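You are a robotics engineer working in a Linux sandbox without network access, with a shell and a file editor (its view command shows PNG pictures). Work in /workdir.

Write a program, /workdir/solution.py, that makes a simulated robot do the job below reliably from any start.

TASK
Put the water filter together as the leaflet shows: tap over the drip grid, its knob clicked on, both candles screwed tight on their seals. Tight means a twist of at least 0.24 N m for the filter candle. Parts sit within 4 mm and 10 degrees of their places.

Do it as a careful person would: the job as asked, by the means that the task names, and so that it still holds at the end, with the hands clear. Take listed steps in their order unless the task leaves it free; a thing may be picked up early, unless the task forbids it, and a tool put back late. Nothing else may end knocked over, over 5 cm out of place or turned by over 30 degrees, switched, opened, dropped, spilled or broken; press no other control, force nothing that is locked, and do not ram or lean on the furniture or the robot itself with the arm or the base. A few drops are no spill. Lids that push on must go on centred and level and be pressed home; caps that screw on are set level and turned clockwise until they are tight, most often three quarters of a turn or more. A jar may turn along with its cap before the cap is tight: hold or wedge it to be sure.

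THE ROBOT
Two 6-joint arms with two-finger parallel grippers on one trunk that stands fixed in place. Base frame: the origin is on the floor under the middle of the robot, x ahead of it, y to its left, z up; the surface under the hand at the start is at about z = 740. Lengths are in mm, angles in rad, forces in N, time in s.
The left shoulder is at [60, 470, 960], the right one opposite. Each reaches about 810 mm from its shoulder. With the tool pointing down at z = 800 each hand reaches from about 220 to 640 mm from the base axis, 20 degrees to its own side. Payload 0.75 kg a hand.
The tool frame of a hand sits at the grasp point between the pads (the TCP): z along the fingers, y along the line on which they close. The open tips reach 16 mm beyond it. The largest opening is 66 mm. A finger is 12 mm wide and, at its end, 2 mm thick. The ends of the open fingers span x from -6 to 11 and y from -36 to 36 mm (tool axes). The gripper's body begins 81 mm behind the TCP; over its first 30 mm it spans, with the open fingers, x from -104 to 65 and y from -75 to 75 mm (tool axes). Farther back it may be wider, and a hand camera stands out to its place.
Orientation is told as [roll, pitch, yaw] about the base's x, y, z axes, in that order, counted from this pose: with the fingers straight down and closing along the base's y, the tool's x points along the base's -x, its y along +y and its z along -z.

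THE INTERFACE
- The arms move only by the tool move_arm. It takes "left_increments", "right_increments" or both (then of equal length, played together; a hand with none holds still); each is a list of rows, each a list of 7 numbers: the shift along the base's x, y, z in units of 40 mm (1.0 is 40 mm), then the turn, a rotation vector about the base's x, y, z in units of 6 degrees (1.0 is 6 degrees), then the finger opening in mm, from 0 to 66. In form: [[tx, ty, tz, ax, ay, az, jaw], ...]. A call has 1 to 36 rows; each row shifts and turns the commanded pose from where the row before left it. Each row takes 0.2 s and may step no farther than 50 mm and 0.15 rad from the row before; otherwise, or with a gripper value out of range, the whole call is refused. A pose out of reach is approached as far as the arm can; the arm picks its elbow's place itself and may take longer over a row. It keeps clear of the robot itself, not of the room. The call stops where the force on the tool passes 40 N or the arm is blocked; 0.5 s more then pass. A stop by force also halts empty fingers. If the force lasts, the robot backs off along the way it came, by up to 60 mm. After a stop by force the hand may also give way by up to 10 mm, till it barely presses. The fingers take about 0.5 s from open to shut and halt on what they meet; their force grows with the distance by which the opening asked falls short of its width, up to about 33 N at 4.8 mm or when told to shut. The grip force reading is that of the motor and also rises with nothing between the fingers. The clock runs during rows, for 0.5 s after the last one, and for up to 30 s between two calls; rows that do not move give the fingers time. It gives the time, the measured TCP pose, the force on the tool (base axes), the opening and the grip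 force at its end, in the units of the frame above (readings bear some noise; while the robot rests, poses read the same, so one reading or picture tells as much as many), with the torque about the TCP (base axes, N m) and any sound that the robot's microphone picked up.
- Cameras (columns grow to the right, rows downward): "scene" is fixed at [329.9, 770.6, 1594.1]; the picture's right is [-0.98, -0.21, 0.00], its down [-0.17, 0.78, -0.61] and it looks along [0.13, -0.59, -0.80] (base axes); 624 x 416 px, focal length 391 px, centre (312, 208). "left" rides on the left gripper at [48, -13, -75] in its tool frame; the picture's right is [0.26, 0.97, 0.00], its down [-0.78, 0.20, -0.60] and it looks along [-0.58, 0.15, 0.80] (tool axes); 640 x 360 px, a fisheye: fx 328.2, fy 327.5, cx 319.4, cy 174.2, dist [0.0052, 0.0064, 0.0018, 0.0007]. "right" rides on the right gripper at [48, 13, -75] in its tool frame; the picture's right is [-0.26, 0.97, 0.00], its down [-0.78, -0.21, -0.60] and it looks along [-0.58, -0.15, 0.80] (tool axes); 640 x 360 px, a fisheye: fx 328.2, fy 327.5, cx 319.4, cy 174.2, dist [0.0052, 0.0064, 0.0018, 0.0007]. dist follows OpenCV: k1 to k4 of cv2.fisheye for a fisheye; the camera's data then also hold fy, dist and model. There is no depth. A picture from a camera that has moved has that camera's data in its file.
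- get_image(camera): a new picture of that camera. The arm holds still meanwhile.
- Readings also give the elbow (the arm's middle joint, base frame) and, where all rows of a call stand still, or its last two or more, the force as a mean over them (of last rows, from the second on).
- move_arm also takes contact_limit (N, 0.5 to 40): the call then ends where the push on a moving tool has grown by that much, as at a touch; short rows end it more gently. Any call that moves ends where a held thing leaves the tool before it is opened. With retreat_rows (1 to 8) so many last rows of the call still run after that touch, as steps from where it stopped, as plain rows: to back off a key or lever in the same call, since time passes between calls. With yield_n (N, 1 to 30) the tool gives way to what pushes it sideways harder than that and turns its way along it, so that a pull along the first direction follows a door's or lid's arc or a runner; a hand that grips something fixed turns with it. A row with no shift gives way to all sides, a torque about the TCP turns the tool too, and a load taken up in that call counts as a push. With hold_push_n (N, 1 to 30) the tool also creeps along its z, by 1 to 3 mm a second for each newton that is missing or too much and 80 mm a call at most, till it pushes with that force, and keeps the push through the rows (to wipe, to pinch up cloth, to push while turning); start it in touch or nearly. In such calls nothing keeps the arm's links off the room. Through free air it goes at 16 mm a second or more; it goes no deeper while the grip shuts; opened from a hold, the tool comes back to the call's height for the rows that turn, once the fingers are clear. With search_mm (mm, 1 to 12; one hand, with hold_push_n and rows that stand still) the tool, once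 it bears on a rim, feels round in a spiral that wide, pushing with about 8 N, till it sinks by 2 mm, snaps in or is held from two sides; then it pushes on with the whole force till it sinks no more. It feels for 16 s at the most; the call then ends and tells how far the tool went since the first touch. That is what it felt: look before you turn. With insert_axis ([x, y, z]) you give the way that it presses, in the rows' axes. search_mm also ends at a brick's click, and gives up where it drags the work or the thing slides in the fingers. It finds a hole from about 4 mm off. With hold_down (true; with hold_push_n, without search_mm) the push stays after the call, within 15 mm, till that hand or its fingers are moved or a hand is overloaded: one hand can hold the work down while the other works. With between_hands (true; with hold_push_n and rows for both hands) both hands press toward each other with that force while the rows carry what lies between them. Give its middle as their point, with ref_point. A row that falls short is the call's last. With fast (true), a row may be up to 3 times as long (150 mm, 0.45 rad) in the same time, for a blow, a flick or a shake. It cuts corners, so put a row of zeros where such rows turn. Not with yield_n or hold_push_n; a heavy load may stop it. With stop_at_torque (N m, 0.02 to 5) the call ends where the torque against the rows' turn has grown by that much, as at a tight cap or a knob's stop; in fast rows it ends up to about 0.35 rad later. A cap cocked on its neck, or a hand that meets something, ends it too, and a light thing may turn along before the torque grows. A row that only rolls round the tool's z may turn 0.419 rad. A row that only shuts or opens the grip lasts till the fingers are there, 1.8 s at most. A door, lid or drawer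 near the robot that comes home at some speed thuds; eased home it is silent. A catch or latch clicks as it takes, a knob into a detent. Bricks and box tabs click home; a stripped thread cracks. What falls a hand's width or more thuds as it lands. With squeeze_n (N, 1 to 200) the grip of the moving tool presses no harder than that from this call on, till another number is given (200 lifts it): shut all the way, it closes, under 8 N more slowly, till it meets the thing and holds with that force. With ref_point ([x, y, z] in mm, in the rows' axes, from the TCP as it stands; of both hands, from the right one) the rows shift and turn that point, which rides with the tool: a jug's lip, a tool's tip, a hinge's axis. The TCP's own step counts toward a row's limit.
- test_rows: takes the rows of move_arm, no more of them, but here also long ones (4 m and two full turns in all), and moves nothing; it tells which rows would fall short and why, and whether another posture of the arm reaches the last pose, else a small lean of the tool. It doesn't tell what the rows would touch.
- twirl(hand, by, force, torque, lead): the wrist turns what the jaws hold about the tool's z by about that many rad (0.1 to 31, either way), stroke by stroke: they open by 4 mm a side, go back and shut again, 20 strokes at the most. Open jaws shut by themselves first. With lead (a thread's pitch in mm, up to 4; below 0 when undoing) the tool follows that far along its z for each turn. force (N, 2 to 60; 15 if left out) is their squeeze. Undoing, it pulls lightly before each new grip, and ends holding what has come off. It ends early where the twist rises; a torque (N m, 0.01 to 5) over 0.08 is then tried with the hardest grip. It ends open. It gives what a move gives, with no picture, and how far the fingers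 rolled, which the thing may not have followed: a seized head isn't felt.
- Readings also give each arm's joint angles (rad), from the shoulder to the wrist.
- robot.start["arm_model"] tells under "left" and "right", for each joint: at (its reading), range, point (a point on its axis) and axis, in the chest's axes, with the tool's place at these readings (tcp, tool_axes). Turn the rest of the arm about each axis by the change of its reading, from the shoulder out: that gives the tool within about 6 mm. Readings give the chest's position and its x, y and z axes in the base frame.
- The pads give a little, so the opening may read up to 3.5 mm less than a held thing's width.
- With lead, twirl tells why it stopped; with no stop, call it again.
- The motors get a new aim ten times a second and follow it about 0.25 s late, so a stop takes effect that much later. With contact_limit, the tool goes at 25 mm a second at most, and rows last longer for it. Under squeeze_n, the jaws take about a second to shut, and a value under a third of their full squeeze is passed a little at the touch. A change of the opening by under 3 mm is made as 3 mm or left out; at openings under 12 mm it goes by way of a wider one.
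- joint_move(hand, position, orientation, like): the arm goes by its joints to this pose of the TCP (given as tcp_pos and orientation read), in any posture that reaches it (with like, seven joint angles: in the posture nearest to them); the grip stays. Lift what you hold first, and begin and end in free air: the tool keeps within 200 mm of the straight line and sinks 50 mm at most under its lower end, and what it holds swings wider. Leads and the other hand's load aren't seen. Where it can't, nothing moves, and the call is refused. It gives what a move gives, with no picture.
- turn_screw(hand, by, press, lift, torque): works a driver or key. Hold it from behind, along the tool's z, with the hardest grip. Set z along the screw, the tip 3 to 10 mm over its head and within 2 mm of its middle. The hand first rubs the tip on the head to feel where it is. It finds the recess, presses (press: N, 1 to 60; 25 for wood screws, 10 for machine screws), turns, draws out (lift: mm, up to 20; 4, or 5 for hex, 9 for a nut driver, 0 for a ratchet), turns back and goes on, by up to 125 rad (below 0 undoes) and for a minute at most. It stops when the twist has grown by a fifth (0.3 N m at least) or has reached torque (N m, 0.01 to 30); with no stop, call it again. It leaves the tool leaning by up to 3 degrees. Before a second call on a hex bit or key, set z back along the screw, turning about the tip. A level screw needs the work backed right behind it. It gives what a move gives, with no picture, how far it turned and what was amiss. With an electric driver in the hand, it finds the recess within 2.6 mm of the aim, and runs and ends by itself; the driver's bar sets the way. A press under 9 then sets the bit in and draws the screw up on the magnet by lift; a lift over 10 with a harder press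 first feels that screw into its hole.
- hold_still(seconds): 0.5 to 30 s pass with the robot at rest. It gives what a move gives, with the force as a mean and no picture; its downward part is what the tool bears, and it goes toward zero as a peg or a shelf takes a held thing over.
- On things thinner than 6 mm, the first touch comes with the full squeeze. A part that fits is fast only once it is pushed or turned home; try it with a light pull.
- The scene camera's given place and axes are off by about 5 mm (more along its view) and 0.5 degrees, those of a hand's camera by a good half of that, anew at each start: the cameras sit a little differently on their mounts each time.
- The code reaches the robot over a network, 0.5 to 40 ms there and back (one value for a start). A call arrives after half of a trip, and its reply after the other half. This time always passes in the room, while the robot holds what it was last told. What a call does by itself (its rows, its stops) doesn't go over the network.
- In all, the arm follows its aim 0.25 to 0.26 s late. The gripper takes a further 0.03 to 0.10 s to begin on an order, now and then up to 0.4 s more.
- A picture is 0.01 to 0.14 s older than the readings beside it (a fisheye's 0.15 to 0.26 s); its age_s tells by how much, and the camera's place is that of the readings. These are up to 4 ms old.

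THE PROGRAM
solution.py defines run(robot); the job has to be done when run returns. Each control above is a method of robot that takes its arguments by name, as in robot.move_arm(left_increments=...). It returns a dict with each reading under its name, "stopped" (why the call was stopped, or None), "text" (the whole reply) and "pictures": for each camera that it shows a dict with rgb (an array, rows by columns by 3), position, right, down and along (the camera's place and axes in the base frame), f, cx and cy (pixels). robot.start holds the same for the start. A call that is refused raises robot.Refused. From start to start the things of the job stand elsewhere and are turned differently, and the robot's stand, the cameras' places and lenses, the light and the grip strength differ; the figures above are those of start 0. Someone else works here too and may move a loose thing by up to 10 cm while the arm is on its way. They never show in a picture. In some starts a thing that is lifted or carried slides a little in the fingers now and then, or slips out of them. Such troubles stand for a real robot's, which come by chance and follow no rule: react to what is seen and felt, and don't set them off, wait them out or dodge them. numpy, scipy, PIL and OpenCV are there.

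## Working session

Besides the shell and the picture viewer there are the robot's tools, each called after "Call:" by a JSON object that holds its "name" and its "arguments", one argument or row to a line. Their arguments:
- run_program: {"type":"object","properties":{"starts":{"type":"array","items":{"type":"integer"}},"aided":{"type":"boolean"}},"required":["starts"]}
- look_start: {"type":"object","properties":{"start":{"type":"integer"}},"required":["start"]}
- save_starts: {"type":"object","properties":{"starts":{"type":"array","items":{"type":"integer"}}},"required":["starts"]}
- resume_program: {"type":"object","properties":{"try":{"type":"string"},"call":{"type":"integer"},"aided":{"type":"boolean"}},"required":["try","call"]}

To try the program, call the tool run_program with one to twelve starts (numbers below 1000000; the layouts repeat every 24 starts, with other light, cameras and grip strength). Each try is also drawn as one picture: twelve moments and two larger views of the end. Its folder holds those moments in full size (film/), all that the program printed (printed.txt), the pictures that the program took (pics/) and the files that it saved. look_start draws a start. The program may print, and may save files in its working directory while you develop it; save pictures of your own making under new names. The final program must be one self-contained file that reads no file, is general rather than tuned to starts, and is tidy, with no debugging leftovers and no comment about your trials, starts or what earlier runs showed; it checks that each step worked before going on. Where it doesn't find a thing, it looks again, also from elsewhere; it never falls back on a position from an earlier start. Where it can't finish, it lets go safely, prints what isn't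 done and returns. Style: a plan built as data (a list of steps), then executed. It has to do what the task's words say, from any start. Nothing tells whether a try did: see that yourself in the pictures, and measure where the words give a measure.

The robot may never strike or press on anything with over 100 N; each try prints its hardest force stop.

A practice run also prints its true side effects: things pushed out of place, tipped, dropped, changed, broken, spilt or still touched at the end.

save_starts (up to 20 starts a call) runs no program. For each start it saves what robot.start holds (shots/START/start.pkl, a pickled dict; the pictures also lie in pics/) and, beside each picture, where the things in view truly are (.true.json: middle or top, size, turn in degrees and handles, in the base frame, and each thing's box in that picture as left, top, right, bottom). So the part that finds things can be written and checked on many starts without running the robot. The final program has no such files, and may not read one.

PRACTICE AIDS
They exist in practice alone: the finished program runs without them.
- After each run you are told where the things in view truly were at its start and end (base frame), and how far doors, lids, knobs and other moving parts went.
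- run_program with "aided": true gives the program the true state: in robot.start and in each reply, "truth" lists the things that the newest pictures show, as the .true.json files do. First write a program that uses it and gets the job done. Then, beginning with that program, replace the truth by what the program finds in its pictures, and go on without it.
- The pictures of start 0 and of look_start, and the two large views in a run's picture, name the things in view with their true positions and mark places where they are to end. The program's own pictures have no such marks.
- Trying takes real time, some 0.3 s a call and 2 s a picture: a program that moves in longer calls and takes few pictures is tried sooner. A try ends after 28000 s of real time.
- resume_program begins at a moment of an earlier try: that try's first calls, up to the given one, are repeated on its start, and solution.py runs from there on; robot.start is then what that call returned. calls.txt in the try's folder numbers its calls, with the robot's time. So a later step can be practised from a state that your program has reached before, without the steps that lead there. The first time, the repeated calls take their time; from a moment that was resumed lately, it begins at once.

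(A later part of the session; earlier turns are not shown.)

```bash
cd /workdir; ls; wc -l src/*.py dev/*.py; cat runs/012_start0/dev.txt | cut -c1-220 | head -250
```

```text
__pycache__
dev
pics
runs
shots
solution.py
src
start0
    87 src/a_geom.py
    77 src/b_shapes.py
   269 src/c_vision.py
   143 src/d_arm.py
   285 src/e_world.py
   163 src/f_find.py
   223 src/g_plan.py
   149 src/g_room.py
   142 src/h_moves.py
   129 src/i_skills.py
    40 src/j_job.py
    33 dev/arm.py
    63 dev/ba.py
    25 dev/base.py
    41 dev/calib.py
     8 dev/cl.py
    22 dev/col.py
     3 dev/common.py
    26 dev/ctl.py
    31 dev/ctl2.py
    37 dev/ctl3.py
    17 dev/e1.py
    29 dev/e2.py
    20 dev/e3.py
    26 dev/e4.py
    17 dev/e5.py
    11 dev/errm.py
    33 dev/errm2.py
    11 dev/errm3.py
    19 dev/errm4.py
    39 dev/errm5.py
    42 dev/fake.py
    47 dev/fing.py
    11 dev/fitall.py
    81 dev/harness.py
    32 dev/kin.py
     9 dev/look.py
     6 dev/r.py
    11 dev/rect.py
    23 dev/t.py
    25 dev/t2.py
    13 dev/t3.py
     8 dev/t4.py
    13 dev/t5.py
     7 dev/t6.py
     9 dev/t7.py
    11 dev/tab.py
    18 dev/top.py
    26 dev/util.py
    44 dev/x1.py
    19 dev/x2.py
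    10 dev/zoom.py
  2683 total
   6 #3   look1 s [0. 0. 0.] [0. 0. 0.] 
   7 #3 SEARCH 1 1s ['stand', 'dish', 'lid'] stand 0.53 [635.  69.] -1.24; dish 0.47 [414. 455.] 0.00; lid 0.59 [ 416. -285.] -0.00
  12 #4   mv l 10 [ 240  308 1030] err [-0.5  1.   1.3] [-3 -6  1  2  2 -2] F [-1  2 -1] w 65.9  
  18 #5   look2 left [-1.7  0.1  3. ] [13. 19. -1.] dish:272/0.62 m1.7 e-3.1,-4.7,0.0; stand:177/0.64 m0.9 e-5.3,-7.5,-0.0; lid:22/0.59 m0.7 e-9.1,-9.8,-0.0
  23 #6   mv l 12 [ 482  395 1028] err [ 0.3  0.4 -1. ] [ 0  4 -2 -2  2  3] F [ 0  0 -1] w 65.9  
  26 #7   look3 left [ 1.2 -1.2 -1.3] [ 0. -1.  3.] stand:46/0.52 m0.6 e-4.8,-7.2,-0.0
  31 #8   mv l 13 [ 237  500 1027] err [ 1.1 -0.6  0.8] [ 0 -2 -2  3 -3 -5] F [ 2 -2  0] w 65.9  
  35 #9   look4 left [-0.4 -0.1 -0.9] [ 3. -0.  0.] stand:8/0.44 m0.3 e-4.5,-7.2,0.0
  38 #10   mv l 8 [ 334  471 1009] err [-0.4 -0.9 -1.3] [ 4  2  3 -1 -1  8] F [-2  0 -2] w 65.9  
  42 #12   mv r 15 [ 259 -101 1030] err [0.6 1.2 0.5] [ 0  5 -8  0  4  2] F [0 0 0] w 65.9  
  46 #13   look5 right [-3.  -5.9  6.2] [-18.  13. -44.] dish:130/0.52 m2.0 e-1.8,-3.4,-0.0; stand:131/0.62 m1.9 e-3.9,-5.4,-0.0; lid:85/0.77 m3.7 e-8.0,-5.1,0.0
  51 #14   mv r 11 [ 465 -193 1026] err [-0.4 -0.7  1.9] [-1 -7  4  0 -2 -2] F [-9 -8 -7] w 65.9  
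  53 #15   look6 right [ 0.4 -2.9 -2.7] [-5.  1. -0.] stand:176/0.37 m0.9 e-3.6,-4.6,0.0; lid:41/0.87 m0.9 e-7.3,-4.6,0.0
  58 #16   mv r 14 [ 226 -382 1027] err [-0.6 -0.5  0.5] [-2 -4  1  1  1 -2] F [-2 -2 -2] w 65.9  
  62 #17   look7 right [ 0.5  0.6 -2.5] [-5.  3. -0.] stand:141/0.50 m0.2 e-3.6,-4.7,0.0; lid:115/0.79 m0.5 e-7.7,-4.3,0.0
  64 #18   look8 s [-0.1 -2.7 -0.1] [ 4. -3.  1.] dish:110/0.48 m0.6 e-1.8,-3.0,-0.1; stand:94/0.59 m0.2 e-3.7,-4.6,0.0
 101 #18 SEARCH 7 37s  stand 0.61 [636.  68.] 3.00; tap tank 0.56 [686. 354.] 3.10; dish 0.58 [415. 453.] -0.00; candle tank 0.66 [ 657. -158.] 1.73; lid 0.76 [ 417. -280.] -0.00; grid 0.72 [377.  82.] 0.00; knob 0.71 [3
 101 #18 Table(front=280.0, right=-562.0, left=743.0)
 101 #18 === STATE 18 begun
 129 #19   look9 s [-0.3 -0.9 -0.7] [-0.  0. -0.] tap tank:147/0.56 m1.8 e-2.5,-5.5,0.0; stand:112/0.62 m3.0 e-4.9,-5.2,-0.0; dish:111/0.51 m0.9 e-2.5,-3.6,-0.1; candle tank:101/0.67 m1.8 e-5.4,-7.7,0.0; lid:47/0.62 m0.7
 129 #19 FIT grid
 134 #20   mv r 9 [ 337 -464 1008] err [ 0.5 -0.5 -1.9] [ 0  6  0 -2 -2 -2] F [ 0 -1 -3] w 65.9  
 135 #21 PICK grid Grasp(hand='left', bearing=3.926990816987241, side=1, lean=0.13)
 141 #22   mv l 17 [382  79 800] err [ 0.4 -0.4 -0. ] [-1  2 -3  3  1 -5] F [ 1 -2  0] w 65.9  
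 145 #23   look10 left [ 0.6 -1.8  0.3] [-2. -1.  1.] grid:113/0.76 m0.8 e-5.6,-2.9,-0.0; stand:90/0.70 m0.6 e-4.7,-5.7,0.0; seal 1:88/0.78 m1.2 e-6.1,-2.7,0.0; candle 2:76/0.76 m1.4 e-6.5,-4.3,-0.0; candle 1:21/0.68 m1.
 147 #24   mv l 4 [381  82 778] err [-0.8 -0.5  0.3] [ 0 -1  2  5 -2 -5] F [-3  2 -1] w 65.9  
 150 #25   mv l 3 [381  82 766] err [-0.4  1.1 -0.6] [ 0  1  1 -3  3  3] F [-3  5 -2] w 65.9  
 155 #27   mv l 4 [381  82 788] err [ 0.2  0.2 -2.8] [ 0  7 -3 -2 -1  0] F [ 5 -6 -3] w 58.5  
 159 #28   look11 left [ 0.1 -0.3  0.5] [-1.  0.  0.] grid*:140/0.71 m2.2 e-4.8,-3.6,-0.5; stand:75/0.71 m0.1 e-4.8,-5.7,0.1
 159 #28 OFFER grid [[ 0.97 -0.26  0.  ]
 [ 0.26  0.97  0.  ]
 [ 0.    0.    1.  ]]
 170 #29   mv l 25 [513  91 799] err [ 1.2 -0.3  4.1] [-1 -8  2  0 -3  3] F [ 8 -5  1] w 58.5  
 174 #30   look12 left [ 0.2  0.  -0.9] [-0.  1. -0.] stand:262/0.43 m0.8 e-5.5,-5.4,0.2; grid*:166/0.76 m0.3 e-5.6,-4.1,-1.1
 178 #31   mv l 4 [512  91 786] err [-0.9 -0.4  1. ] [ 2 -2 -1 -1  4  2] F [-3  3  0] w 58.5  
 182 #32   look13 left [-0.2 -0.3  0. ] [0. 2. 0.] stand:229/0.39 m0.1 e-5.5,-5.4,0.2; grid*:166/0.77 m0.1 e-5.4,-3.9,0.4
 185 #33   mv l 1 [512  91 784] err [ 0.3 -0.2  0.3] [-1 -1  1  3 -3  0] F [ 2 -2 -1] w 58.5  
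 185 #33 misfit (np.float64(0.5720633232282423), np.float64(14.391831203167953))
 185 #33 === STATE 33 offered grid
 185 #33 LOWER grid [[ 0.97 -0.26  0.  ]
 [ 0.26  0.97  0.  ]
 [ 0.    0.    1.  ]] 0.0
 189 #34   mv l 3 [512  91 773] err [0.3 0.  1.4] [-1 -4  3  1 -2  2] F [ 5 -2  8] w 58.4 push 
 189 #34 misfit (np.float64(0.35474344071875297), np.float64(4.359862677607566))
 193 #35   look14 left [-0.1 -0.2  0. ] [ 0.  0. -0.] stand:208/0.35 m0.0 e-5.5,-5.4,0.2; grid*:165/0.72 m0.0 e-5.6,-3.6,-0.6
 193 #35    TRUE filter stand [607.0, 81.0, 776.0] -98.0 0 [740.0, 812.0]
 193 #35    TRUE drip grid [514.0, 93.0, 758.0] 113.0 0 [749.0, 767.0]
 193 #35 misfit (np.float64(0.18891265772890412), np.float64(4.187589379786914))
 193 #35 LET_GO left
 199 #37   mv l 7 [512  91 821] err [-0.6 -0.  -5. ] [ 0  9  0  3 -4 -2] F [ 12 -11  -1] w 65.9  
 203 #38   look15 left [ 0.1 -0.3  0.8] [-2. -1. -1.] stand:362/0.49 m0.2 e-5.7,-5.4,0.3; grid:146/0.75 m0.5 e-5.6,-4.2,-0.4
 203 #38    TRUE filter stand [607.0, 81.0, 776.0] -98.0 0 [740.0, 812.0]
 203 #38    TRUE drip grid [514.0, 93.0, 755.0] 113.0 0 [746.0, 764.0]
 203 #38 misfit (np.float64(0.7619248597327601), np.float64(1.3148540947021274))
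 203 #38 === STATE 38 fitted grid
 205 #39   look16 s [-0.1 -0.   0.4] [0. 0. 0.] stand:80/0.61 m0.1 e-5.7,-5.3,0.3; cage:25/0.78 m1.5 e-2.9,-5.3,0.0; knob:13/0.76 m1.2 e-4.2,-4.2,-0.0; grid:8/0.56 m0.1 e-5.7,-4.1,-0.4
 214 #40   mv l 18 [ 331  472 1009] err [-0.4 -0.   1.5] [-2 -6  0  3  1 -3] F [-2  0  2] w 65.9  
 216 #41 PICK lid Grasp(hand='right', bearing=5.235987755982989, side=1, lean=0)
 220 #42   mv r 13 [ 424 -270  824] err [0.6 0.1 0.7] [-2  0 -3  4  3 -8] F [-2 -1 -1] w 46.1  
 223 #43   look17 right [-1.9  1.8 -1.9] [-1. -1.  6.] lid:127/0.63 m0.5 e-8.2,-4.2,0.0; seal 2:41/0.82 m1.2 e-5.6,-3.4,-0.0; candle tank:34/0.76 m0.7 e-6.1,-6.2,0.0; stand:11/0.79 m0.4 e-5.5,-5.6,0.2
 225 #44   mv r 4 [ 425 -272  805] err [-1.4 -1.5 -1.3] [-1  0  6 -3 -2  2] F [-4 -2 -3] w 46.1  
 227 #45   mv r 1 [ 426 -272  805] err [1.5 1.3 1. ] [ 2  0 -4 -2 -1  3] F [ 8  4 -1] w 46.1  
 228 #46   mv r 1 [ 425 -272  805] err [0.6 0.2 0.2] [ 0  0 -1  0 -1 -4] F [ 0  0 -1] w 46.1  
 230 #47   mv r 5 [ 425 -272  779] err [-0.4 -1.1 -0.4] [-1  2 -3 -4  8  2] F [1 0 0] w 46.1  
 237 #49   mv r 4 [ 426 -273  802] err [ 0.5  0.1 -0.9] [ 1  2  0 -3 -5  4] F [ 9  5 -2] w 29.5  
 240 #50   look18 right [-0.3  0.3 -0.1] [-0.  0.  1.] lid*:107/0.70 m1.3 e-8.1,-4.5,0.4
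 240 #50 SET_DOWN lid [ 404 -348  740]
 245 #51   mv r 7 [ 411 -343  797] err [ 0.   0.2 -0.8] [ 2  1  3 -3 -7  0] F [ 1  1 -4] w 29.5  
 249 #52   mv r 4 [ 411 -343  778] err [-0.4 -0.9  1.1] [-2 -5  4  0 -1 -2] F [ 0 -1 10] w 29.5 push 
 249 #52 LET_GO right
 255 #54   mv r 7 [ 412 -344  825] err [ 1.1 -0.2  0.3] [-1  2 -5 -2  4  1] F [ 7  1 -2] w 35.6  
 258 #55   look19 right [-0.4  0.1  0. ] [-0. -0.  1.] lid:124/0.65 m1.6 e-7.8,-3.5,0.0; candle 1:51/0.77 m0.5 e-7.4,-5.3,-0.1
 260 #55 PICK candle tank Grasp(hand='right', bearing=2.6179938779914944, side=-1, lean=0.39)
 266 #56   mv r 19 [ 590 -108  876] err [ 0.3 -1.5 -0.3] [ 0 -2  4 -8 -2  5] F [6 4 0] w 20.4  
 270 #57   look20 right [-0.4 -0.6 -2.1] [-2.  4. -2.] stand:251/0.58 m0.1 e-5.3,-5.5,0.3; candle tank:209/0.67 m1.2 e-6.9,-5.7,0.0; grid:39/0.68 m0.1 e-5.4,-4.4,-0.5
 273 #58   mv r 4 [ 589 -107  858] err [-0.2 -0.7  2. ] [ 0 -7  8 -1 -3  1] F [-9 -5 -2] w 20.4  
 275 #59   mv r 5 [ 589 -107  831] err [-0.1 -0.6  1.2] [-1 -3  1  0  3 -2] F [-5 -3 -1] w 20.4  
 281 #61   mv r 5 [ 589 -107  857] err [ 1.7  0.9 -2.3] [ 0  9 -9  1 -4  0] F [17 10 -4] w 2.5  
 284 #62   look21 right [ 0.3 -0.4  0.6] [ 1. -1. -1.] candle tank*:157/0.59 m4.1 e-7.7,-6.2,-0.4 t1.7/1; stand:128/0.63 m0.2 e-5.4,-5.3,0.3; grid:41/0.67 m0.3 e-5.6,-4.4,-0.6
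 284 #62 SET_DOWN candle tank [ 673 -184  740]
 289 #63   mv r 5 [ 605 -133  850] err [ 2.5 -0.9  0. ] [-3  4 -7  0 -2  0] F [ 5  3 -4] w 2.5  
 293 #64   mv r 5 [ 604 -133  830] err [0.2 0.9 2. ] [ 1 -6  6  2 -7 -3] F [-20 -10   1] w 2.5 push 
 293 #64 LET_GO right
 297 #66   mv r 7 [ 604 -132  880] err [-1.7  0.1 -5.5] [ 1  5  6  3 -2  0] F [19 11  0] w 11.3  
 300 #67   look22 right [ 0.2 -0.5  0.1] [-1. -1.  0.] stand:200/0.60 m0.1 e-5.2,-5.3,0.3; candle tank:188/0.69 m2.6 e-6.6,-5.8,-0.0; grid:35/0.66 m0.1 e-5.5,-4.5,-0.7
 309 #68   mv r 17 [ 337 -465 1009] err [-1.1 -0.   3.3] [  0 -12   0   0   2   3] F [-1  1 -1] w 11.3  
 310 #69 PICK cage Grasp(hand='left', bearing=3.926990816987241, side=1, lean=0)
 314 #70   mv l 13 [458 298 848] err [ 0.  -0.7  0.4] [ 2 -1  1 -1 -2  0] F [ 2 -1  0] w 32.1  
 318 #71   look23 left [-0.1 -0.5  0.2] [ 1. -1. -0.] tap tank:166/0.50 m0.6 e-3.2,-5.9,0.0; cage:142/0.69 m1.9 e-3.3,-4.2,-0.0; stand:60/0.73 m0.3 e-5.2,-5.6,0.3; knob:44/0.71 m1.7 e-3.3,-2.9,-0.0
 321 #72   mv l 4 [457 301 827] err [-0.9  0.2 -0.1] [ 0 -1  2  2  2 -2] F [-1  0 -2] w 32.1  
 323 #73   mv l 5 [457 300 799] err [ 0.5 -0.3 -0.7] [ 0  3 -2  1 -1 -1] F [ 4 -1 -2] w 32.1  
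 328 #75   mv l 4 [458 300 821] err [ 0.2 -0.4 -2. ] [ 0  6 -3  2  0  0] F [10 -5 -4] w 13.0  
 331 #76   look24 left [-0.4 -0.2  0.1] [0. 0. 0.] tap tank:115/0.39 m0.2 e-3.3,-5.9,-0.0; cage*:113/0.73 m0.1 e-3.2,-3.7,-1.0; knob:48/0.71 m0.5 e-3.1,-2.4,-0.0; stand:28/0.76 m0.0 e-5.2,-5.6,0.3
 331 #76 SET_DOWN cage [325  98 740]
 338 #77   mv l 21 [331  97 817] err [-0.6  1.3  0.4] [ 0 -2  2 -1  5  3] F [-4  5 -4] w 13.0  
 342 #78   mv l 4 [331  97 798] err [ 0.3  0.2 -0.3] [-1 -1  3  0 -5 -1] F [0 1 7] w 13.0 push 
 342 #78 LET_GO left
 346 #80   mv l 6 [331  97 844] err [ 0.1  0.2 -1.7] [ 0  3  1 -2 -4 -3] F [-2  2 -4] w 22.0  
 349 #81   look25 left [0.1 0.3 1.1] [ 0. -0. -1.] cage:138/0.76 m1.2 e-4.4,-3.0,-0.0; tap tank:58/0.37 m0.1 e-3.4,-6.0,0.0; knob:54/0.69 m1.2 e-3.5,-3.5,-0.2
 357 #82   mv l 16 [ 332  473 1009] err [-0.2 -0.   1.3] [ 1 -5  0 -1  0  4] F [1 0 3] w 22.0  
 358 #83 PICK candle 2 Grasp(hand='right', bearing=5.235987755982989, side=1, lean=0)
 362 #84   mv r 17 [489 -94 851] err [0.9 1.  8.4] [  0  -9 -12   1  13   3] F [-18 -15  -1] w 65.7  
 365 #85   look26 right [-0.2  0.1 -1.1] [-2.  0.  3.] stand:218/0.66 m0.1 e-5.1,-5.6,0.4; candle 2:106/0.74 m1.5 e-6.6,-5.3,-0.1
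 369 #86   mv r 5 [488 -95 832] err [-1.3 -0.8 -3.1] [ 0 -1 13  0 -8  0] F [-12  -9  -2] w 65.7  
 370 #87   mv r 2 [488 -95 832] err [0.9 0.4 1.1] [ 0  0 -3 -1 -1 -1] F [11  9  2] w 65.7  
 373 #88   mv r 5 [488 -95 805] err [-0.3 -1.  -2.2] [ 0  5 -2 -3  4 -1] F [8 7 0] w 65.7  
 376 #89   mv r 1 [488 -95 807] err [-0.7 -0.8 -3.5] [ 0  7 -2  0  3 -2] F [ 8  5 -2] w 65.7  
 378 #90   mv r 1 [488 -95 807] err [-0.6 -0.3 -3. ] [ 0  3  4  1 -5 -3] F [-3 -2 -3] w 65.7  
 379 #91   mv r 1 [488 -95 807] err [-0.2  0.1 -0.5] [ 0  2 -2  1  2 -1] F [-5 -4 -2] w 65.7  
 385 #93   mv r 4 [488 -96 828] err [0.2 0.  0.5] [ 0 -1  0 -1  0  0] F [-8 -5 -6] w 48.4  
 388 #94   look27 right [-0.1  0.6  0.7] [ 2. -2.  3.] candle 2*:145/0.74 m1.0 e-7.6,-4.9,0.4; stand:64/0.82 m0.0 e-5.1,-5.6,0.4
 388 #94 SET_DOWN candle 2 [ 534 -263  740]
 394 #95   mv r 11 [ 543 -256  823] err [ 0.5 -1.   1.3] [-1 -3  0 -2  1 -4] F [-5 -2 -6] w 48.4  
 398 #96   mv r 5 [ 543 -256  804] err [0.3 1.  3.2] [ 1 -8  3  1 -2  4] F [6 2 9] w 48.4 push 
 398 #96 LET_GO right
 402 #98   mv r 7 [ 544 -255  854] err [-0.2  0.4 -1.6] [-1  1  4  4 -7 -2] F [ 6  3 -1] w 58.4  
 406 #99   look28 right [ 0.1 -0.  -0.5] [-1.  0.  1.] candle 2:119/0.76 m0.7 e-7.3,-5.6,0.0
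 409 #99 PICK seal 1 Grasp(hand='right', bearing=5.497787143782138, side=1, lean=0)
 416 #100   mv r 21 [339  19 790] err [-0.7  0.2  3.1] [ 0 -9  7  3 -2  2] F [ -7 -10  -1] w 52.4  
 420 #101   look29 right [1.  1.1 1.1] [ 3. -1.  0.] seal 1:132/0.78 m1.1 e-5.7,-4.3,0.0; seal 2:110/0.78 m0.9 e-5.5,-3.2,-0.1; stand:94/0.66 m0.1 e-5.0,-5.7,0.4; grid:53/0.81 m0.4 e-5.3,-5.0,-0.5
 422 #102   mv r 5 [337  16 768] err [ 0.2 -1.1 -0.3] [ 0  0  1 -3  3  4] F [-1 -3 -1] w 52.4  
 424 #103   mv r 3 [337  16 756] err [-0.3  0.  -0.7] [-1  3 -4  3  3 -3] F [-2 -2 -2] w 52.4  
 429 #105   mv r 4 [337  16 779] err [ 0.3  1.  -1.7] [ 0  4 -3  1 -5  0] F [ 2  3 -3] w 31.6  
 432 #106   look30 right [-0.   0.4  0.8] [ 2. -1.  0.] seal 1*:133/0.68 m1.8 e-3.7,-3.3,-2.7 t0.9/0; stand:65/0.67 m0.0 e-5.0,-5.7,0.4; grid:17/0.85 m0.0 e-5.3,-5.1,-0.5
 432 #106 SET_DOWN seal 1 [ 541 -436  740]
 448 #108   mv r 39 [ 549 -431  775] err [ 1.1 -0.7  1.6] [-2 -3  0  3 -2 -5] F [-8  0 -2] w 31.6  
 452 #109   mv r 5 [ 549 -431  756] err [ 0.2 -0.7  1.1] [ 0 -2  1 -6  1  3] F [ 0  0 10] w 31.6 push 
 452 #109 LET_GO right
 456 #111   mv r 7 [ 550 -432  804] err [ 0.2  0.3 -0.8] [ 0  1  1  1 -4  0] F [10  2 -2] w 41.7  
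 459 #112   look31 right [-0.1  0.1 -0.3] [-0.  2.  2.] seal 1:124/0.78 m3.0 e-8.2,-5.3,0.0; candle 2:47/0.51 m0.5 e-6.7,-5.5,0.0
 461 #112 PICK seal 2 Grasp(hand='right', bearing=5.235987755982989, side=1, lean=-0.13)
 471 #113   mv r 27 [360 -64 789] err [-0.7  0.6  0.2] [ 1  2 -5  1  6  7] F [ 2  2 -1] w 51.7  
 475 #114   look32 right [-0.3  0.6  0.4] [ 1. -0.  1.] seal 2:133/0.77 m0.8 e-5.0,-3.8,-0.1; stand:42/0.70 m0.0 e-4.9,-5.6,0.4; grid:7/0.86 m0.0 e-5.2,-5.1,-0.5
 478 #115   mv r 4 [360 -67 768] err [ 0.3 -0.   1.9] [ 0 -5  3 -1  0  5] F [-4 -7  1] w 51.7  
 480 #116   mv r 3 [360 -67 756] err [-0.7 -0.5 -1.1] [ 1  2  1 -1  1  0] F [ 5  5 -1] w 51.7  
 481 #117   mv r 1 [361 -67 756] err [1.5 1.3 1. ] [ 0  1 -7 -2  1 -1] F [ 7  8 -2] w 51.7  
 488 #119   mv r 4 [362 -66 779] err [-0.7 -0.2 -1.5] [ 0  3  1  1 -1  2] F [ 2  3 -2] w 30.9  
 491 #120   look33 right [-0.   0.1  0.1] [ 0. -0.  0.] seal 2*:136/0.70 m1.5 e-5.0,-4.1,-2.4
 491 #120 SET_DOWN seal 2 [ 361 -496  740]
 502 #121   mv r 33 [ 373 -491  777] err [ 0.1 -1.1 -1.8] [-2  7 -4 -4  0  1] F [ 6 -1 -3] w 30.9  
 508 #122   mv r 4 [ 372 -491  758] err [-1.1 -0.2 -0.1] [ 0  0  1 -1  4 -1] F [ 4 -1 11] w 30.9 push 
 508 #122 LET_GO right
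 512 #124   mv r 6 [ 373 -491  804] err [ 0.3 -0.6  0.7] [ 0 -4  2 -4 -4  5] F [ 0 -1 -2] w 41.9  
 515 #125   look34 right [-0.1  0.2  0. ] [0. 1. 1.] seal 2:121/0.77 m2.2 e-8.8,-3.3,0.0; lid:33/0.46 m0.5 e-7.2,-3.8,-0.0
 518 #125 === STATE 125 room
 522 #126   look35 s [ 0.3 -0.   0.2] [ 0.  0. -0.] stand:102/0.62 m0.1 e-4.9,-5.5,0.4; grid:14/0.60 m0.1 e-5.2,-5.0,-0.5
 526 #127   mv r 11 [ 338 -465 1010] err [-0.3 -0.3  1.1] [-1 -5  1  0 -1 -3] F [ 0 -2  1] w 41.9  
 527 #128 DRAG Grasp(hand='left', bearing=-2.50233008369144, side=1, lean=0.65) [ 390. -112.  770.] ['grid']
 531 #129   mv l 20 [562  23 853] err [0.5 0.2 1.6] [-1 -2 -1 -1  1 -3] F [ 6 -3  0] w 22.0  
 533 #130   look36 left [-0.8 -0.7  1.1] [-2.  2. -1.] stand:167/0.42 m3.3 e-2.6,-7.9,0.4
 537 #131   mv l 4 [566  21 832] err [-1.   0.2  0.2] [ 0 -1  0  2  7 -3] F [-14  10   0] w 22.0  
 538 #132   mv l 3 [565  22 819] err [ 1.2 -0.9  4.8] [ 0 -8  4  5 -9  1] F [-2  2  2] w 21.8  
 541 #133   mv l 2 [565  22 818] err [ 1.6 -1.3  5.1] [ 1 -6 -2 -6 -6  8] F [-4  3  2] w 22.1  
 543 #134   mv l 2 [565  21 819] err [ 0.9 -0.6  4.3] [ 0 -5 -2  1  1 -1] F [-10   8   3] w 22.0  
 545 #135   mv l 2 [565  21 819] err [ 1.  -0.6  4.2] [ 0 -5 -3 -1  1  1] F [-12  10   4] w 22.0  
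 556 #137   mv l 25 [ 317 -163  823] err [-25.2 -11.9  -0.2] [ 39   4  -4   6 -11  -3] F [3 5 2] w 4.9  
 556 #137 LET_GO left
 561 #139   mv l 6 [ 290 -175  869] err [  0.1   2.5 -13.8] [ 0 21 -2 -4  6  6] F [ 2 -5 -3] w 14.8  
 563 #140   look37 left [-0.6 -0.2  0.5] [-3. -0. -0.] stand:159/0.49 m5.3 e-1.2,-6.4,0.0
 571 #141   mv l 25 [ 331  473 1009] err [-0.2 -0.  -1.1] [ 1  2  2 -1 -1  3] F [-5  2 -2] w 14.8  
 572 #142 DRAG Grasp(hand='right', bearing=0.626203623226721, side=1, lean=0.13) [ 390. -112.  770.] ['grid']
 578 #143   mv r 18 [450 -63 851] err [-0.   0.2  2.3] [ 0 -2 -3  0  5  0] F [0 0 0] w 21.4  
 580 #144   look38 right [ 0.1  0.3 -0.6] [ 2. -0. -1.] stand:75/0.56 m5.2 e-5.7,-3.6,0.1; tap tank:55/0.38 m0.0 e-3.6,-6.0,0.0
 583 #145   mv r 4 [444 -62 831] err [-0.1  0.1  0.2] [ 1  0 -2 -1  2  0] F [-10  -9  -2] w 21.4  
 585 #146   mv r 3 [444 -62 818] err [ 0.  -0.5  0.2] [-1 -2  3  1 -2 -1] F [-8 -8 -1] w 21.6  
 590 #148   mv r 5 [469 -50 819] err [14.4 -2.6  3.1] [-16  -3  -4 -11 -35  10] F [-13 -11  -3] w 5.0  
 590 #148 LET_GO right
 595 #150   mv r 7 [485 -52 871] err [ 0.9  0.3 -3.5] [ 0 10 -8 -3 -1  3] F [15 14  2] w 15.0  
 598 #151   look39 right [ 0.2 -0.2  0.3] [ 2. -0.  0.] stand:80/0.62 m2.3 e-6.4,-3.1,0.0
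 598 #151 DRAG Grasp(hand='right', bearing=-3.116732516707543, side=-1, lean=0) [ 390. -112.  770.] ['grid']
 602 #152   mv r 10 [ 317 -105  851] err [ 0.2 -0.5 -0.9] [-2  2  0  2  0 -2] F [-3 -5 -3] w 22.0  
 605 #153   look40 right [-0.2  0.9  0.4] [ 3. -1.  2.] stand:281/0.50 m0.3 e-6.6,-2.8,0.1; grid:79/0.69 m2.4 e-5.8,-2.8,-0.8
 607 #154   mv r 4 [ 316 -106  830] err [ 0.3 -1.3 -0.6] [-1  0  2 -3  0 -1] F [-4 -5 -3] w 22.0  
 609 #155   mv r 3 [ 317 -106  817] err [-0.6 -0.8 -0.1] [ 1 -1  2 -1  2  5] F [-2 -4 -2] w 22.0  
 614 #157   mv r 3 [ 301 -107  817] err [-13.4   2.2  -0.9] [22 -1  5 19 18  2] F [ 3 -2  0] w 5.7  
 614 #157 LET_GO right
 619 #159   mv r 6 [ 287 -103  862] err [-0.5  1.2 -0.3] [ 1  1 -1  4 -3 -1] F [-2 -1 -3] w 15.7  
 621 #160   look41 right [0.  0.3 0.3] [ 1.  0. -1.] stand:274/0.50 m1.5 e-6.0,-1.5,0.0; grid:80/0.62 m2.0 e-5.6,-2.1,-0.9
 621 #160 DRAG Grasp(hand='right', bearing=-0.1622258061008699, side=1, lean=0) [ 390. -112.  770.] ['grid']
 625 #161   mv r 10 [ 472 -115  850] err [0.6 1.3 1.3] [  2   4 -11  -1   7   2] F [ 2  1 -1] w 21.7  
 627 #162   look42 right [ 0.4 -0.7 -0.9] [-2.  1. -1.] stand:73/0.58 m2.6 e-5.7,-4.1,0.1
 629 #163   mv r 4 [ 471 -117  831] err [-0.5  0.8  1.2] [ 2 -3  2  1 -2  2] F [ 0  1 -1] w 21.7  
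 630 #164   mv r 3 [ 471 -117  818] err [ 0.7 -0.3  0.7] [-2 -2  2  2 -3 -3] F [ 0 -1  0] w 21.7  
 635 #166   mv r 3 [ 487 -116  820] err [15.2 -8.3  2.7] [-23  -3  -3 -16 -27  -2] F [5 6 0] w 5.2  
 635 #166 LET_GO right
 638 #168   mv r 7 [ 503 -124  868] err [-0.8 -0.2 -2.3] [ 0  3  3  1 -1  1] F [-2 -2 -2] w 15.3  
 641 #169   look43 right [ 0.3 -0.5 -0.4] [-1.  0. -1.] stand:84/0.62 m0.8 e-5.2,-5.3,0.0
 641 #169 DRAG Grasp(hand='right', bearing=2.9036570449342918, side=-1, lean=0) [ 390. -112.  770.] ['grid']
 643 #170   mv r 10 [322 -85 851] err [-0.   0.3 -1.6] [ 0  2  2  2 -5  2] F [6 9 0] w 22.3  
 646 #171   look44 right [-0.3  0.3  0.6] [ 3.  0. -1.] stand:242/0.54 m1.6 e-5.9,-3.9,0.1; grid:69/0.84 m2.4 e-6.0,-2.9,-0.8
 648 #172   mv r 4 [322 -85 830] err [ 0.8 -1.1  0.4] [-2 -1  0 -1  3 -1] F [-4 -6 -3] w 22.3  
 649 #173   mv r 3 [322 -85 817] err [-0.5 -0.4 -0.4] [ 1  3 -4 -2  8  0] F [3 6 2] w 22.1  
 654 #175   mv r 4 [304 -82 817] err [-15.1   5.3  -0.9] [28 -1  6 17  6 -2] F [9 8 4] w 5.5  
 654 #175 LET_GO right
 658 #177   mv r 6 [290 -75 862] err [-0.6  1.  -0.1] [ 1 -1  2  3 -6 -4] F [-1 -2 -4] w 15.5  
 660 #178   look45 right [0.1 0.6 0.4] [ 3. -1. -0.] stand:275/0.45 m1.7 e-5.7,-1.8,0.1; grid:70/0.81 m2.3 e-5.4,-2.8,-0.7
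 660 #178 TROUBLE the stand does not come to the work spot
 660 #178 LET_GO right
 664 #180   mv r 9 [290 -73 933] err [-1.2  0.5  0.5] [ 1 -3  3  4 -3 -4] F [-1 -1 -3] w 25.5  
 666 #181   look46 s [-0.6  0.1 -0.6] [-0. -1. -0.] stand:94/0.58 m0.4 e-5.8,-2.2,0.1; grid:11/0.77 m0.3 e-5.5,-3.1,-0.6
 666 #181 DRAG Grasp(hand='right', bearing=-0.3565790888394634, side=1, lean=0) [ 390. -112.  770.] ['grid']
 668 #182   mv r 11 [ 467 -129  851] err [1.  0.9 0.8] [ 0 -2  1  1 -7  4] F [4 4 0] w 21.6  
 671 #183   look47 right [ 0.1 -0.3 -0.4] [-2.  0.  0.] stand:74/0.56 m1.4 e-5.4,-3.5,0.2
 672 #184   mv r 4 [ 467 -130  831] err [-0.8  0.7 -0. ] [ 2  1 -1  0  2  0] F [ 1  2 -1] w 21.6  
 673 #185   mv r 3 [ 466 -130  818] err [-0.1 -0.9  0.3] [-1  0  0 -2  4  3] F [-9 -7 -2] w 21.6  
 677 #187   mv r 4 [ 483 -135  819] err [ 15.7 -13.1   1.4] [-31  -3   1 -17 -22   1] F [ 2  4 -1] w 5.0  
 677 #187 LET_GO right
 680 #189   mv r 6 [ 498 -147  866] err [-0.2  0.1 -2.2] [ 1  3  3  0 -4  2] F [7 5 0] w 15.0  
 683 #190   look48 right [-0.  -0.3 -0. ] [-1.  0. -0.] stand:83/0.55 m1.7 e-5.4,-4.1,0.1
 683 #190 DRAG Grasp(hand='right', bearing=2.5801439007977414, side=-1, lean=0) [ 390. -112.  770.] ['grid']
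 685 #191   mv r 10 [334 -65 851] err [-0.6 -0.6 -1. ] [ 0  0  3  1 -1 -3] F [-2 -3 -3] w 22.0  
 687 #192   look49 right [-0.2  0.5  0.6] [ 2. -1.  1.] stand:221/0.50 m0.7 e-5.6,-3.4,0.1; grid:34/0.87 m1.8 e-6.3,-3.8,-0.7
 689 #193   mv r 4 [334 -66 829] err [0.5 0.1 0.9] [ 0 -1 -1 -2  1  4] F [-4 -9 -2] w 22.0  
 691 #194   mv r 3 [334 -66 817] err [ 0.   0.2 -0.3] [ 0  2 -2  0  1 -1] F [ 2  4 -2] w 22.0  
 697 #196   mv r 4 [317 -55 816] err [-19.   10.7  -0.4] [37  1  1 23  1  8] F [8 9 2] w 5.3  
 697 #196 LET_GO right
 701 #198   mv r 6 [298 -43 862] err [-0.4  0.5 -1.1] [ 1  1  3  2 -6 -1] F [ 0  0 -1] w 15.3  
 703 #199   look50 right [ 0.  -0.   0.5] [ 1. -0. -1.] stand:246/0.49 m4.2 e-4.7,-2.6,-0.0; grid:28/0.87 m3.9 e-4.9,-3.0,-0.9
 703 #199 DRAG Grasp(hand='right', bearing=-0.728614679822861, side=1, lean=0) [ 390. -112.  770.] ['grid']
 706 #200   mv r 10 [ 449 -150  850] err [-0.3  0.7  0.7] [ 1  0 -2  0  3  1] F [5 4 0] w 22.3  
 711 #201   look51 right [ 0.1 -0.1 -0.6] [-2. -0.  1.] stand:79/0.54 m1.6 e-4.8,-4.1,0.0
 713 #202   mv r 4 [ 449 -152  831] err [0.1 0.1 0.7] [ 1 -2  1 -3 -1 -1] F [-1 -1 -1] w 22.3  
 715 #203   mv r 3 [ 449 -152  818] err [-1.3 -1.  -0.1] [ 0 -2  3  0  3  0] F [-2 -2 -1] w 22.3  
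 716 #204   mv r 1 [ 449 -152  818] err [0.7 0.5 0.3] [ 0 -1  1 -2 -5 -3] F [-7 -6 -2] w 22.3  
 721 #206   mv r 4 [ 466 -164  818] err [ 14.4 -15.1   0.4] [-32   3  -7 -24  -5   7] F [ 0  4 -1] w 5.5  
 721 #206 LET_GO right
 725 #208   mv r 6 [ 481 -179  865] err [-0.2  0.  -0.2] [ 0  1 -1  0  2  5] F [-8 -4 -3] w 15.4  
 728 #209   look52 right [ 0.2  0.  -0.2] [-0. -1. -0.] stand:79/0.51 m3.3 e-5.3,-3.9,0.1
 729 #209 DRAG Grasp(hand='right', bearing=2.3435410234995335, side=-1, lean=0) [ 390. -112.  770.] ['grid']
 731 #210   mv r 10 [345 -52 850] err [ 0.1  0.6 -0.7] [-1  4 -4  3  2 -2] F [ 0 -1 -2] w 22.4  
 735 #211   look53 right [0.  0.1 0.2] [ 1.  0. -1.] stand:169/0.54 m1.0 e-5.2,-2.9,0.2
 736 #212   mv r 4 [345 -52 830] err [-0.2  0.3 -0.2] [ 1  0  1  0 -2  2] F [ 1  0 -1] w 22.4  
 738 #213   mv r 3 [345 -52 817] err [-0.5 -0.3 -0.5] [ 1 -1  4 -1 -3  7] F [-6 -9 -2] w 22.4  
 743 #215   mv r 4 [330 -38 818] err [-19.3  12.5  -0.1] [36 -2  4 27 -9  0] F [-2 -8 -4] w 5.0  
 743 #215 LET_GO right
 747 #217   mv r 6 [311 -25 864] err [-0.2  0.5 -1.3] [ 0  3 -1  1 -1  2] F [4 8 0] w 15.0  
 752 #218   look54 right [0.  0.2 0.3] [ 1. -1. -0.] stand:197/0.57 m0.8 e-5.7,-4.1,0.0
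 752 #218 DRAG Grasp(hand='right', bearing=-0.7081960645064023, side=1, lean=0) [ 390. -112.  770.] ['grid']
 755 #219   mv r 10 [ 448 -148  850] err [1.1 0.  3. ] [-1 -6  0 -2 -1  3] F [-3 -5 -2] w 22.0  
 759 #220   look55 right [ 0.  -0.3 -0.6] [-1.  1. -0.] stand:76/0.58 m0.6 e-5.5,-4.7,0.1
 761 #221   mv r 4 [ 448 -148  831] err [ 0.  -0.3 -0.6] [ 0  2 -2  0  2  4] F [5 3 0] w 22.0  
 763 #222   mv r 3 [ 448 -148  818] err [-0.  -0.2  0.1] [ 0  0 -1  0  2  2] F [ 2  2 -1] w 22.0  
 769 #224   mv r 4 [ 467 -163  819] err [ 13.9 -16.4  -0.6] [-35   2  -2 -20  -7  -2] F [ 4  8 -1] w 5.2  
 769 #224 LET_GO right
 772 #226   mv r 6 [ 481 -179  864] err [ 0.5  0.3 -2.6] [ 0  8 -5 -1  1  1] F [9 6 0] w 15.3  
 776 #227   look56 right [-0.   0.  -0.2] [-0.  0.  1.] stand:76/0.57 m3.3 e-5.7,-4.6,0.1
 776 #227 TROUBLE the stand does not come to the work spot
 776 #227 LET_GO right
 780 #229   mv r 9 [ 481 -178  932] err [-1.   0.2 -0.7] [ 1 -2  5  1 -3  2] F [-9 -7 -4] w 25.2  
 783 #230   look57 s [0.3 0.1 0. ] [-0.  0. -0.] stand:101/0.62 m0.1 e-5.7,-4.7,0.1; grid:11/0.68 m8.3 e-5.3,-4.4,-0.7
```

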